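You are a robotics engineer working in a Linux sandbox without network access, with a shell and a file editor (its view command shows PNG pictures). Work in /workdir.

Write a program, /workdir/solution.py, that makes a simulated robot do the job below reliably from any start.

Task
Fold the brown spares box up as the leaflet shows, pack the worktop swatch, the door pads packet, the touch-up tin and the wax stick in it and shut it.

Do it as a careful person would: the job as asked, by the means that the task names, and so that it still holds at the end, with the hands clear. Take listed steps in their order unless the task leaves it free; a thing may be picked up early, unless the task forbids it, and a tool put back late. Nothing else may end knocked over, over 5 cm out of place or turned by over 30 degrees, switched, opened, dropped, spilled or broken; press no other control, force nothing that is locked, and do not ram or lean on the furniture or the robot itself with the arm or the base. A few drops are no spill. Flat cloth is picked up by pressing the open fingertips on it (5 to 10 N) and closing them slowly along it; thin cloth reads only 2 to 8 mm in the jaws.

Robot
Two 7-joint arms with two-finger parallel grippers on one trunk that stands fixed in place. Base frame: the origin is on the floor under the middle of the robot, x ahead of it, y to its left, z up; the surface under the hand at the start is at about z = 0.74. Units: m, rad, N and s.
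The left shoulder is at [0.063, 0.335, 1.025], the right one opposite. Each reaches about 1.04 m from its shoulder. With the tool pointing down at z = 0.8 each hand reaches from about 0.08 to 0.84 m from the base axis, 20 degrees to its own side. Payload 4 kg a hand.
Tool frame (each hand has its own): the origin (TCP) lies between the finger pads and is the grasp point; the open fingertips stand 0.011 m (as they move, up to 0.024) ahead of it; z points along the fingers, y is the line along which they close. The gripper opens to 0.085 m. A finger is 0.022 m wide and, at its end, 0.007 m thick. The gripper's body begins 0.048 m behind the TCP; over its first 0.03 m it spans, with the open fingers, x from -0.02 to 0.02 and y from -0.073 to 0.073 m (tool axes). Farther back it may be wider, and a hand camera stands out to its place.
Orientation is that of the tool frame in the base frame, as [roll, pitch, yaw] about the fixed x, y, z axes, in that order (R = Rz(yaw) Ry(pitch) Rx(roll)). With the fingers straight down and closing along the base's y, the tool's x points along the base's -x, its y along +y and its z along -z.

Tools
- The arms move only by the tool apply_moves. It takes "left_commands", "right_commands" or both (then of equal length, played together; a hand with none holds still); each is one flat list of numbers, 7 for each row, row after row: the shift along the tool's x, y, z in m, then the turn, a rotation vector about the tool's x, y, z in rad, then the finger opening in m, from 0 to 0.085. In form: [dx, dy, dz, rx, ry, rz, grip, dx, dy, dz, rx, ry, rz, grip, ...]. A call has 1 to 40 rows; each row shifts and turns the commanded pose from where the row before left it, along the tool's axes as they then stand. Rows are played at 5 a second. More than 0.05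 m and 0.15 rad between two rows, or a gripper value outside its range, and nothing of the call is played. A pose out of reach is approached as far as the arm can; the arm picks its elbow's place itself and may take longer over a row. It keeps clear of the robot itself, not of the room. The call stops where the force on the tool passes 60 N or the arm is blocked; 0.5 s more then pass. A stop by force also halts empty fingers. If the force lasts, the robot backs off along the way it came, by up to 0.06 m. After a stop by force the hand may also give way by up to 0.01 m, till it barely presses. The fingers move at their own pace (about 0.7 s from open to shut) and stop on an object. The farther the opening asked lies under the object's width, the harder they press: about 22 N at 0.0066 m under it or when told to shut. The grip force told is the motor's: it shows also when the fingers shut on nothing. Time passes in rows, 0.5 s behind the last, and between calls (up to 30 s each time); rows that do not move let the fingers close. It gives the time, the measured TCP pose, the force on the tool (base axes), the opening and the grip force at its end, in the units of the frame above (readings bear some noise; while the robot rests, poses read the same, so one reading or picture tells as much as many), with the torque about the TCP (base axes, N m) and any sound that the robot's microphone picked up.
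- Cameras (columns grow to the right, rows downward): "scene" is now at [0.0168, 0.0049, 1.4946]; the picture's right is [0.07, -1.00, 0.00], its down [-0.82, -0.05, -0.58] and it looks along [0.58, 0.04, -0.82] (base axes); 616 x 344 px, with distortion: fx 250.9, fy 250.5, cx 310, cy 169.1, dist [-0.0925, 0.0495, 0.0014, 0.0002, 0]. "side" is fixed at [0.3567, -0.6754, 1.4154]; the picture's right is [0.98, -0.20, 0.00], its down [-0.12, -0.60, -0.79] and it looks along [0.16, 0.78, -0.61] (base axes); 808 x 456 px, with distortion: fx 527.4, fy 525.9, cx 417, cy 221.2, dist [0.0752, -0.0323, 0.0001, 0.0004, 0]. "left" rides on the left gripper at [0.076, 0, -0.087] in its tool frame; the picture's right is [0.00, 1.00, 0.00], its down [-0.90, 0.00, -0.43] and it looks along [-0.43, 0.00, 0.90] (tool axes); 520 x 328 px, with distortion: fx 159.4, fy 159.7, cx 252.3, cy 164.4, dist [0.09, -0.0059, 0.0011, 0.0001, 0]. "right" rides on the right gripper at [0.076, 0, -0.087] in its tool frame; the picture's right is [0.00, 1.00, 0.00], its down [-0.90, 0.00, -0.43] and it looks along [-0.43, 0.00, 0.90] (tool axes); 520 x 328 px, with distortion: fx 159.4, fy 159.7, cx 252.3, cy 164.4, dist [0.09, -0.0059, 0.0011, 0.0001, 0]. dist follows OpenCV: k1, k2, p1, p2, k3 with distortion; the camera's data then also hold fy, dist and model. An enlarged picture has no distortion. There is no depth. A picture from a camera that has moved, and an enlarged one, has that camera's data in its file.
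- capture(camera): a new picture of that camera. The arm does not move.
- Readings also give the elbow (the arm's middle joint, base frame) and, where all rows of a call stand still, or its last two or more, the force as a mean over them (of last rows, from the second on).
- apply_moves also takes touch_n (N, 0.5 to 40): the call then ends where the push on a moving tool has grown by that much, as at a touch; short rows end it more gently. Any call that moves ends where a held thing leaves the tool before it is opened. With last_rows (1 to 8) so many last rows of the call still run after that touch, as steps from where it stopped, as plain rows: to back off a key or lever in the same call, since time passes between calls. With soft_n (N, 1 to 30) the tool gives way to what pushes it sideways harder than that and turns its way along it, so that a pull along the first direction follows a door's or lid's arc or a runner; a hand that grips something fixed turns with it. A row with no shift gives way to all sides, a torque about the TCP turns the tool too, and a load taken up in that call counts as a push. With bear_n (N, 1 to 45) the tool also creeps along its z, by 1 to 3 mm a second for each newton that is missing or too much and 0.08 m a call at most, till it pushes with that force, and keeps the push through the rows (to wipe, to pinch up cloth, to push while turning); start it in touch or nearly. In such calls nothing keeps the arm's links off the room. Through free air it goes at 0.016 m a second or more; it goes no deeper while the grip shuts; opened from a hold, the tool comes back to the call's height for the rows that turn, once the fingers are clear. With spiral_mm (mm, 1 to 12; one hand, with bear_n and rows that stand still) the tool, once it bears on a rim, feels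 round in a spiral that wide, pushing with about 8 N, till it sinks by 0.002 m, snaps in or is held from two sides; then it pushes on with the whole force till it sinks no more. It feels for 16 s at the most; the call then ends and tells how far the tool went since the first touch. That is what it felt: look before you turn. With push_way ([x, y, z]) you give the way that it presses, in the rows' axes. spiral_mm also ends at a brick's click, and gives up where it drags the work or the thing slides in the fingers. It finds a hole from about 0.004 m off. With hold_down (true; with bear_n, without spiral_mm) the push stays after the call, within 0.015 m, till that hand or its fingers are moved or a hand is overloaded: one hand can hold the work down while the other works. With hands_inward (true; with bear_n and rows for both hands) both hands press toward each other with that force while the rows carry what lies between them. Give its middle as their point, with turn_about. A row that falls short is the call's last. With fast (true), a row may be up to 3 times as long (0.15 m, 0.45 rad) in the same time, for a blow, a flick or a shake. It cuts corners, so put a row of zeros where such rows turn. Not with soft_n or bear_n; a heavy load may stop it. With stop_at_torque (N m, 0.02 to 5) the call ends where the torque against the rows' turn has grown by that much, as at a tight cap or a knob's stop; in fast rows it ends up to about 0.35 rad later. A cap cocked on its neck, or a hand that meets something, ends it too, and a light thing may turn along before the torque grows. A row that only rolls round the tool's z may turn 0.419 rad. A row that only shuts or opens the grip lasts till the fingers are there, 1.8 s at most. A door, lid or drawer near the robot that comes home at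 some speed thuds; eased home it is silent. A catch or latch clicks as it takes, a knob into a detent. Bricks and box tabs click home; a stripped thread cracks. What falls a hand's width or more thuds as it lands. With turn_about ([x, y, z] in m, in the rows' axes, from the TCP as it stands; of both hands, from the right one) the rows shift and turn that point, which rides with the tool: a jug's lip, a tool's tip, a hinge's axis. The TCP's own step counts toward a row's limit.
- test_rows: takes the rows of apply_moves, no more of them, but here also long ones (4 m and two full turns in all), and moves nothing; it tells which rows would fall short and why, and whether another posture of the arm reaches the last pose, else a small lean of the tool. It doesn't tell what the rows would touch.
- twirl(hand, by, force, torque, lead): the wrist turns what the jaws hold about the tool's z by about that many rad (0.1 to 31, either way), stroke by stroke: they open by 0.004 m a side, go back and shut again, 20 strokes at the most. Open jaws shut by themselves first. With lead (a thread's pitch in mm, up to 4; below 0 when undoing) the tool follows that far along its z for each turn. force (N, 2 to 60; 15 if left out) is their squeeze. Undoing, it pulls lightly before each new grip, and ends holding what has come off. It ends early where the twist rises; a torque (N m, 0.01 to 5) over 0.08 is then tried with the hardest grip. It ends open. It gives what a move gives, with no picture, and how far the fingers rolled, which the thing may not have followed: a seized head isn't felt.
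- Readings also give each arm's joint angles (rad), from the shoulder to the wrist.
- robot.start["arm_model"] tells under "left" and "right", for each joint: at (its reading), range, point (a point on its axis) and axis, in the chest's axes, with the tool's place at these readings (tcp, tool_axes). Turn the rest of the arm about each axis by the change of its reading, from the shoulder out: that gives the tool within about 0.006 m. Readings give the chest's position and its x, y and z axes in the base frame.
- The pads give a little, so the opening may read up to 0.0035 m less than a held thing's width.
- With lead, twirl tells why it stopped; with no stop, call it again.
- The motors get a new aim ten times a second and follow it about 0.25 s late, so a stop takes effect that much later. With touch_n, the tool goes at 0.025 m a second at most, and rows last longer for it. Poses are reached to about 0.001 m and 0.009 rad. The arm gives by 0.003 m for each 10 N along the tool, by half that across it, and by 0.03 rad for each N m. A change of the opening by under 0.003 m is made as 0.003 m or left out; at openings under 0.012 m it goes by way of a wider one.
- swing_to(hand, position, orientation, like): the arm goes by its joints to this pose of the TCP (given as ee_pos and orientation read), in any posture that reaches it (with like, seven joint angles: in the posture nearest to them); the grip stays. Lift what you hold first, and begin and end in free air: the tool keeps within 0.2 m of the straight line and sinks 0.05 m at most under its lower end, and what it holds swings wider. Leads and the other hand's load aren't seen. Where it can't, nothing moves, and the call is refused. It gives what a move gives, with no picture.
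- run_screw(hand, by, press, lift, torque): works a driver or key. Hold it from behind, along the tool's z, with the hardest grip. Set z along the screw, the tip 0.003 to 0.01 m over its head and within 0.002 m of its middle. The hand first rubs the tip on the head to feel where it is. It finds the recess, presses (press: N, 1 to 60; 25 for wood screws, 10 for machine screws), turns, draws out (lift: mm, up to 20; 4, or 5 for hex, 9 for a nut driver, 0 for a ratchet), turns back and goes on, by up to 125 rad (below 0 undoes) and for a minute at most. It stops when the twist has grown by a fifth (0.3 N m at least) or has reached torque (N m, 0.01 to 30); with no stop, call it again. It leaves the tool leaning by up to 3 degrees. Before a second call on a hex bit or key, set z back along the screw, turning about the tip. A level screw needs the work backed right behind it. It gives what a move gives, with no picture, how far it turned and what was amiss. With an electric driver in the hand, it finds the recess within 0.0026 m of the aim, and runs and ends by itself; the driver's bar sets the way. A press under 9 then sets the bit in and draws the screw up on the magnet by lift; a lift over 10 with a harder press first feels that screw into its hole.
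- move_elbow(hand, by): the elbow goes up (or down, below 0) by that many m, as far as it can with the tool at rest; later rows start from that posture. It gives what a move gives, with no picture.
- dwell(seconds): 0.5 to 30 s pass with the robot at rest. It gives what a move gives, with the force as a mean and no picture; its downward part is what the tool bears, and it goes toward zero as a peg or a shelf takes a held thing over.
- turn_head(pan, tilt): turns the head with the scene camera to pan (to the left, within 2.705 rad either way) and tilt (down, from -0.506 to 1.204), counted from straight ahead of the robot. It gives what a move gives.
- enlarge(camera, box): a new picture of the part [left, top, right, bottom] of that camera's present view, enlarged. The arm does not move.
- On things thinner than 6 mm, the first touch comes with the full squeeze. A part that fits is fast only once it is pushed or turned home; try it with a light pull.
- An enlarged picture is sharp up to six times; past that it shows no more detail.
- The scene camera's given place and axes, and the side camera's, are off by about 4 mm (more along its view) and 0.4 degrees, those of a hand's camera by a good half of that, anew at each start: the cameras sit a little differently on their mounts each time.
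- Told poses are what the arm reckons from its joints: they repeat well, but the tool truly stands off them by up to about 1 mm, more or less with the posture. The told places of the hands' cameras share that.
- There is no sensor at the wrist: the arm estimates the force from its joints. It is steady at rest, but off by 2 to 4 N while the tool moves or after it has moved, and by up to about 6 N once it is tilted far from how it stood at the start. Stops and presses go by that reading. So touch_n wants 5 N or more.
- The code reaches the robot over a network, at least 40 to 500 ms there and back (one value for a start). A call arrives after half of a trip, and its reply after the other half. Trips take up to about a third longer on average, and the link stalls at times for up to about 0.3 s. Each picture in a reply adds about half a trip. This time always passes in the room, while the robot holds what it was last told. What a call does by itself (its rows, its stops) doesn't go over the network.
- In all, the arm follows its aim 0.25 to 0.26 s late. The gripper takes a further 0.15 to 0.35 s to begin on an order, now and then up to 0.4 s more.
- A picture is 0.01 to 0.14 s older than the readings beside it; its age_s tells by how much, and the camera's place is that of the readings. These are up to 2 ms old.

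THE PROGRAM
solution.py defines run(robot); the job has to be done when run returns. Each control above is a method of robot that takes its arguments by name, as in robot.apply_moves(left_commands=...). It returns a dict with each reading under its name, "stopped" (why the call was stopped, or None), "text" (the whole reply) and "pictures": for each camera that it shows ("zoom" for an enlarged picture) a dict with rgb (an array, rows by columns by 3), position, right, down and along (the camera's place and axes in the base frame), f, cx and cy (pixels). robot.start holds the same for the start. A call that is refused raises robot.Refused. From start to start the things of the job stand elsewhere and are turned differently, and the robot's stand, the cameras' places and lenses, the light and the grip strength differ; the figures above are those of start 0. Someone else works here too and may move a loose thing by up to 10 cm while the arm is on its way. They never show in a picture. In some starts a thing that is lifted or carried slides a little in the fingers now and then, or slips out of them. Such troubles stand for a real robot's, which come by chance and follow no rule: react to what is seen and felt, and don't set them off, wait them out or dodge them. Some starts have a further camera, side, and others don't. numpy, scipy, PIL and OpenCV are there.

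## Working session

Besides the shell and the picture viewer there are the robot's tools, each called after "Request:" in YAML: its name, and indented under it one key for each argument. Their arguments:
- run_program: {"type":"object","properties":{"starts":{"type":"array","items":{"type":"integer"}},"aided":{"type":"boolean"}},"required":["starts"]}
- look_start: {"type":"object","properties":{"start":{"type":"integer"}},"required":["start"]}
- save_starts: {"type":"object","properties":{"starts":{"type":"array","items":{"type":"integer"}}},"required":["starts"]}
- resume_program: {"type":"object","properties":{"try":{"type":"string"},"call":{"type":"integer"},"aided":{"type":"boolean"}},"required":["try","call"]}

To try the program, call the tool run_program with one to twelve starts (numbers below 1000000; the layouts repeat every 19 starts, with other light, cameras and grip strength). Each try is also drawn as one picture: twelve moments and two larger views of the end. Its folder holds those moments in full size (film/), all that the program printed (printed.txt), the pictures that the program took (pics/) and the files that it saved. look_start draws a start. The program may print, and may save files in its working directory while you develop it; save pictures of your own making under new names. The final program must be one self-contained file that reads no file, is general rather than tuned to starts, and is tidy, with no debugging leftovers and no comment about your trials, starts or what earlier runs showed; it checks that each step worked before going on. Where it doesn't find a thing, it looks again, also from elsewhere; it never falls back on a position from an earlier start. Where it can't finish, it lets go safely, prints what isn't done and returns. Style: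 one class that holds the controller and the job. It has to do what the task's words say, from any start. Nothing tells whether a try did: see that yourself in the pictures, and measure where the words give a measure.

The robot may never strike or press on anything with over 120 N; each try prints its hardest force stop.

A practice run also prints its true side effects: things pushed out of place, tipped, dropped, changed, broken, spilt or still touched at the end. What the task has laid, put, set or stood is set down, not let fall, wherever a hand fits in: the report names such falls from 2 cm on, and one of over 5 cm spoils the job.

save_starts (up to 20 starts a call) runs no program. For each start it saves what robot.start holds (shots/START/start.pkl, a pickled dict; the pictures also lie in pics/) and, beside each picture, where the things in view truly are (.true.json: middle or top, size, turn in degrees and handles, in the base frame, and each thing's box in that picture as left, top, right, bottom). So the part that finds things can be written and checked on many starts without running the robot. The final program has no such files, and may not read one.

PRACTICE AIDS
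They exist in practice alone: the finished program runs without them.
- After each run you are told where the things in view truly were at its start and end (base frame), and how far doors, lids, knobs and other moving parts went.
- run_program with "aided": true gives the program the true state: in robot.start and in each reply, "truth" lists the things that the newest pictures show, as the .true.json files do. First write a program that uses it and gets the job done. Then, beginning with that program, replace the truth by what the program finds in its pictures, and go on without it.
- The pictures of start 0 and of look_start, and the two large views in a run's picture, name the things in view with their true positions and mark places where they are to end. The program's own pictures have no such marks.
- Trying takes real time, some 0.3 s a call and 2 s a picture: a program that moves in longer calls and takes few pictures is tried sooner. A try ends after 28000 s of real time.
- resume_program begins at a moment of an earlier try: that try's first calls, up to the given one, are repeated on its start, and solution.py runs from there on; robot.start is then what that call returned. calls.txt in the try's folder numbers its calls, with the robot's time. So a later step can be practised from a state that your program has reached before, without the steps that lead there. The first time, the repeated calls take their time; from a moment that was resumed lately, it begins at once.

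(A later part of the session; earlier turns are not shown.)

View /workdir/dev/ends_final.png

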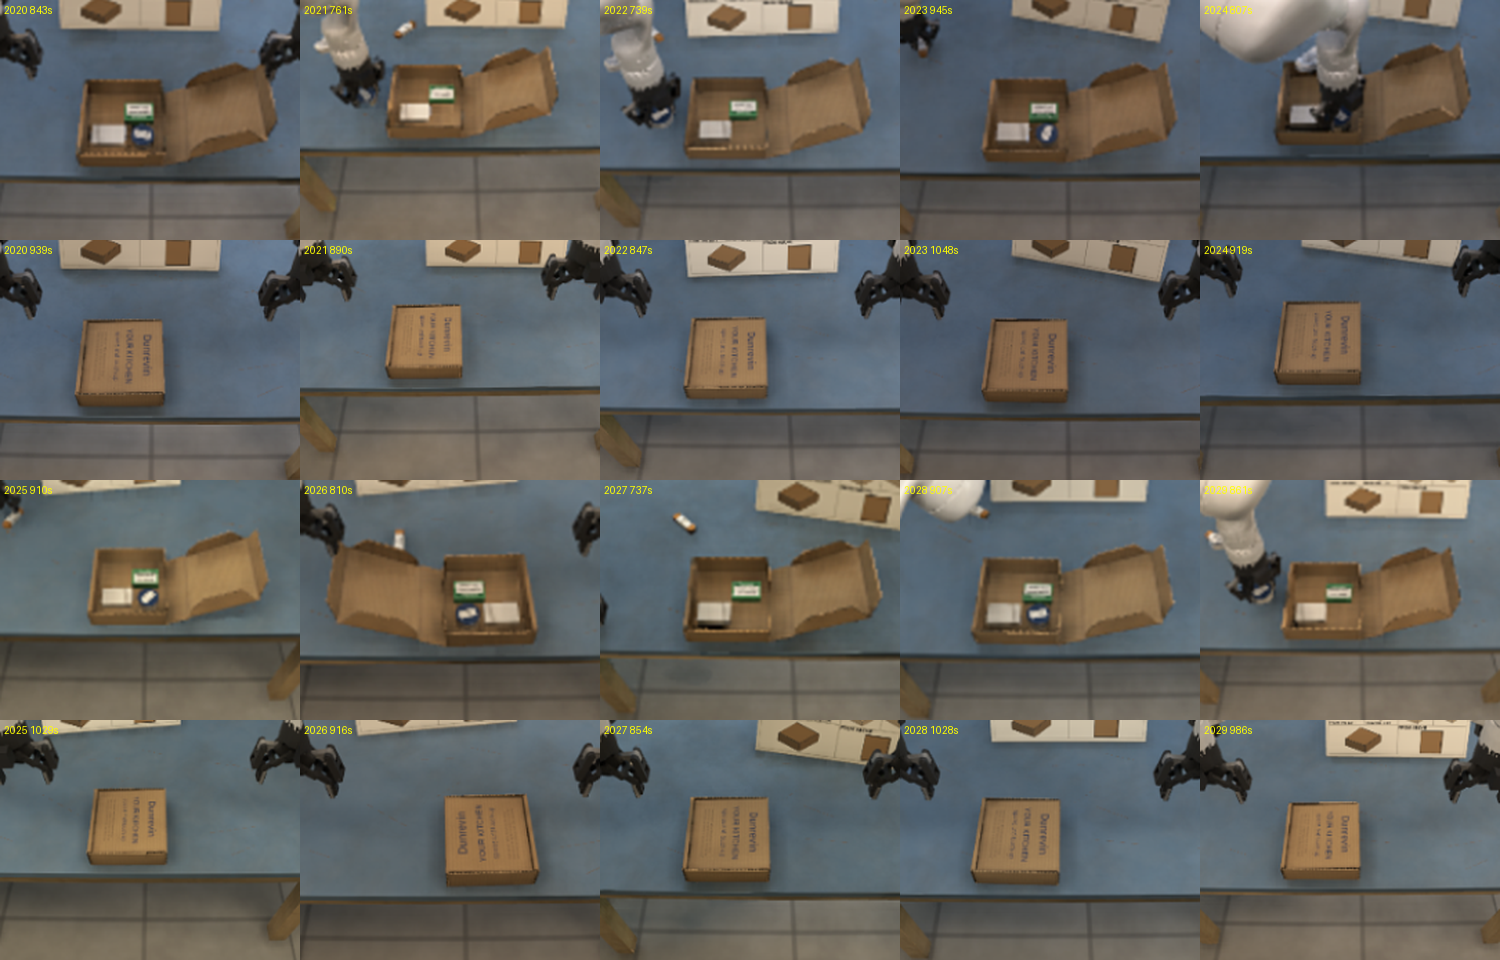

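```bash
cd /workdir && cmp solution.py dev/solution_098.py && cmp solution.py runs/099_start2029/solution.py && cmp solution.py runs/098_start2020/solution.py && echo "identical to the tested file"; python3 -m py_compile solution.py && echo compiles; grep -n -E "^class |^def |^import |^from " solution.py; echo ---; grep -n -i -E "open\(|imread|imwrite|pickle|np\.load|\.save\(|truth|debug|trial|start [0-9]" solution.py; echo "--- prints"; grep -n "print(" solution.py; sed -n 1,40p solution.py; tail -60 solution.py
```

```text
identical to the tested file
compiles
8:import re
9:from collections import namedtuple
10:from contextlib import suppress
11:from functools import partial
12:from itertools import product
14:import cv2
15:import numpy as np
16:from scipy.ndimage import binary_opening, distance_transform_edt, label
17:from scipy.optimize import least_squares
18:from scipy.spatial.transform import Rotation
70:class Setback(Exception):
74:def cos(angle):
78:def sin(angle):
82:def heading(angle):
86:def bearing(vector):
90:def wrap(angle):
94:def rotation(vector):
98:def spin(angle):
102:def to_world(frame, points):
106:def to_frame(frame, points):
110:def tool_axes(turn):
114:def finger_length(grip):
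119:def tip(point, turn, grip=0, force=None, across=0):
125:def within_reach(hand, tcp):
130:def band(*right_half):
134:def blank_panels():
160:def fold_up(folds):
172:def project(view, points):
177:def sample(image, pixels):
181:def warmth(rgb):
185:def table_colour(picture):
191:def evidence(rgb):
197:def corrected(view, error):
202:def silhouette(polygons, size):
209:def rim_marks(rim):
223:def rims(frame, folds):
234:def find_outline(view, frame, folds, reach):
257:def outline_misses(view, marks, outline):
265:def grid(centre, half_size, step, z):
271:def plan(views, points):
279:def best_match(image, template, method, mask=None):
287:def search_box(views, folds, guess, half_size, yaws, step=4):
301:def features(rgb):
306:def edginess(rgb):
313:def search_folds(views, frame, folds, creases):
327:def postures(item):
337:def gap_to(item, points):
345:def likeness(item, yaw, slant, step, ground):
364:def match_item(item, views, centre, half_size, yaws, step, foot, ground, others):
383:def sighting(item, views, centre, half_size, others, foot=0, ground=TABLE):
394:def likeliest(sightings, least=0.73):
399:def bare_table(views, points):
404:def lies_free(item, view):
410:def stray(item, box, packed, view):
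428:def block(frame, half_size, height=0):
434:def wall_point(front, inner, out):
444:class BoxPacker:
1423:def run(robot):
---
315:    def score(trial):
316:        points = rims(frame, trial)[0]
--- prints
1384:                print(f"Trying to {step.what}: {setback}.")
1418:            print(f"Stopped: {setback}. Not done: {', '.join(step.what for step in steps)}.")
1420:            print("The box is folded, packed and shut.")
"""Folds the spares box, packs the four spares in it and shuts it.

Lengths are in mm, angles in degrees and forces in N. Heights count from the table top.
The world is mirrored where need be, so that the blank's lid always lies toward +y: the
hand on that side is LID, the other is FRONT. The box frame has its origin under the
middle of the box's floor and its y toward the lid.
"""
import re
from collections import namedtuple
from contextlib import suppress
from functools import partial
from itertools import product

import cv2
import numpy as np
from scipy.ndimage import binary_opening, distance_transform_edt, label
from scipy.optimize import least_squares
from scipy.spatial.transform import Rotation

LID, FRONT, HEAD = 1, -1, 0
HANDS = (LID, FRONT)
TABLE_HEIGHT = 740.0
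SHOULDER = np.array([63.0, 335.0, 285.0])
WRIST_REACH, WRIST_TO_TCP = 705, 310
WORLD = (0.0, 0.0, 0.0)
OVER_EDGE = 110  # from the table's edge to the box's middle: the near side and wing stand over the edge
WORK_ROOM = [(-200, -255, 0), (200, -255, 0), (200, 395, 0), (-200, 395, 0)]
CARRY, OVER_WALL = 32, 66
TIPPED = 30  # an item that stands higher than this does not lie flat
TRIES = 5
MOST_GIVE = 32
CARD = 3.0
FINGER_HALF = 11
PAD_GIVE = 1.5
SQUEEZE = 3  # how far under an item's width the jaws are sent; more dents the packet
BITE, HOLD = 24, 40
SIDES = {1: "far", -1: "near"}
ENDS = {LID: "back", FRONT: "front"}
CARD_WARMTH, TABLE_WARMTH = 0.55, 0.25
BLUR = 1.5  # hides the print on the labels
        yield Step("press the tabs home", self.seat_tabs, lambda: self.seated)
        for side, name in SIDES.items():
            yield fold(f"fold the {name} wing", partial(self.fold_wing, side), {f"{name} wing": 96}, 11)
        yield fold("fold the flap", self.fold_flap, {"flap": 52}, 15)
        yield fold("raise the back wall", self.raise_back, {"back": 28, "lid": 0}, 10)
        for name in ITEMS:
            yield Step(f"pack the {name}", partial(self.pack, name), lambda name=name: name in self.packed)
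        yield Step("shut the lid", self.shut,
                   lambda: self.folds["back"] + self.folds["lid"] > 173 and self.lid_lies_flat(),
                   {"back": 90, "lid": 90, "flap": 88})

    def see_through(self, step):
        """Acts and looks, again if need be, till the step is seen to be done."""
        for attempt in range(TRIES):
            try:
                if step.at_station:
                    self.bring_box(clear=attempt > 0)
                step.act()
            except (Setback, self.robot.Refused) as setback:
                print(f"Trying to {step.what}: {setback}.")
                self.let_go()
            self.locate_box(step.meant)
            if step.done():
                return
        raise Setback(f"{TRIES} tries to {step.what} failed")

    def let_go(self):
        """Puts back what a hand carries, frees what it pinches and lifts both hands."""
        with suppress(Setback):
            if self.holding():
                hand, trail = self.load.hand, self.load.trail
                z = trail[0].tcp[2]
                self.go({hand: [pose._replace(tcp=(*pose.tcp[:2], z + OVER_WALL))
                                for pose in (self.aim[hand], *trail[::-1])]}, 30, WORLD)
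                self.set_down(z, OVER_WALL)
        if self.load:
            name, hand = self.load[:2]
            self.items[name], self.load = self.items[name]._replace(frame=self.tcp(hand, WORLD) * (1, 1, 0)), None
            self.fallen.add(name)
        with suppress(Setback):
            self.go({hand: [Pose(grip=min(85, self.opening(hand) + 25) * (self.opening(hand) > 1))] * 3
                     for hand in HANDS})
            self.rise(HANDS, 150)

    def run(self):
        steps = list(self.steps())
        try:
            self.get_ready()
            while steps:
                self.see_through(steps[0])
                del steps[0]
        except (Setback, self.robot.Refused) as setback:
            self.let_go()
            print(f"Stopped: {setback}. Not done: {', '.join(step.what for step in steps)}.")
        else:
            print("The box is folded, packed and shut.")


def run(robot):
    BoxPacker(robot).run()
```

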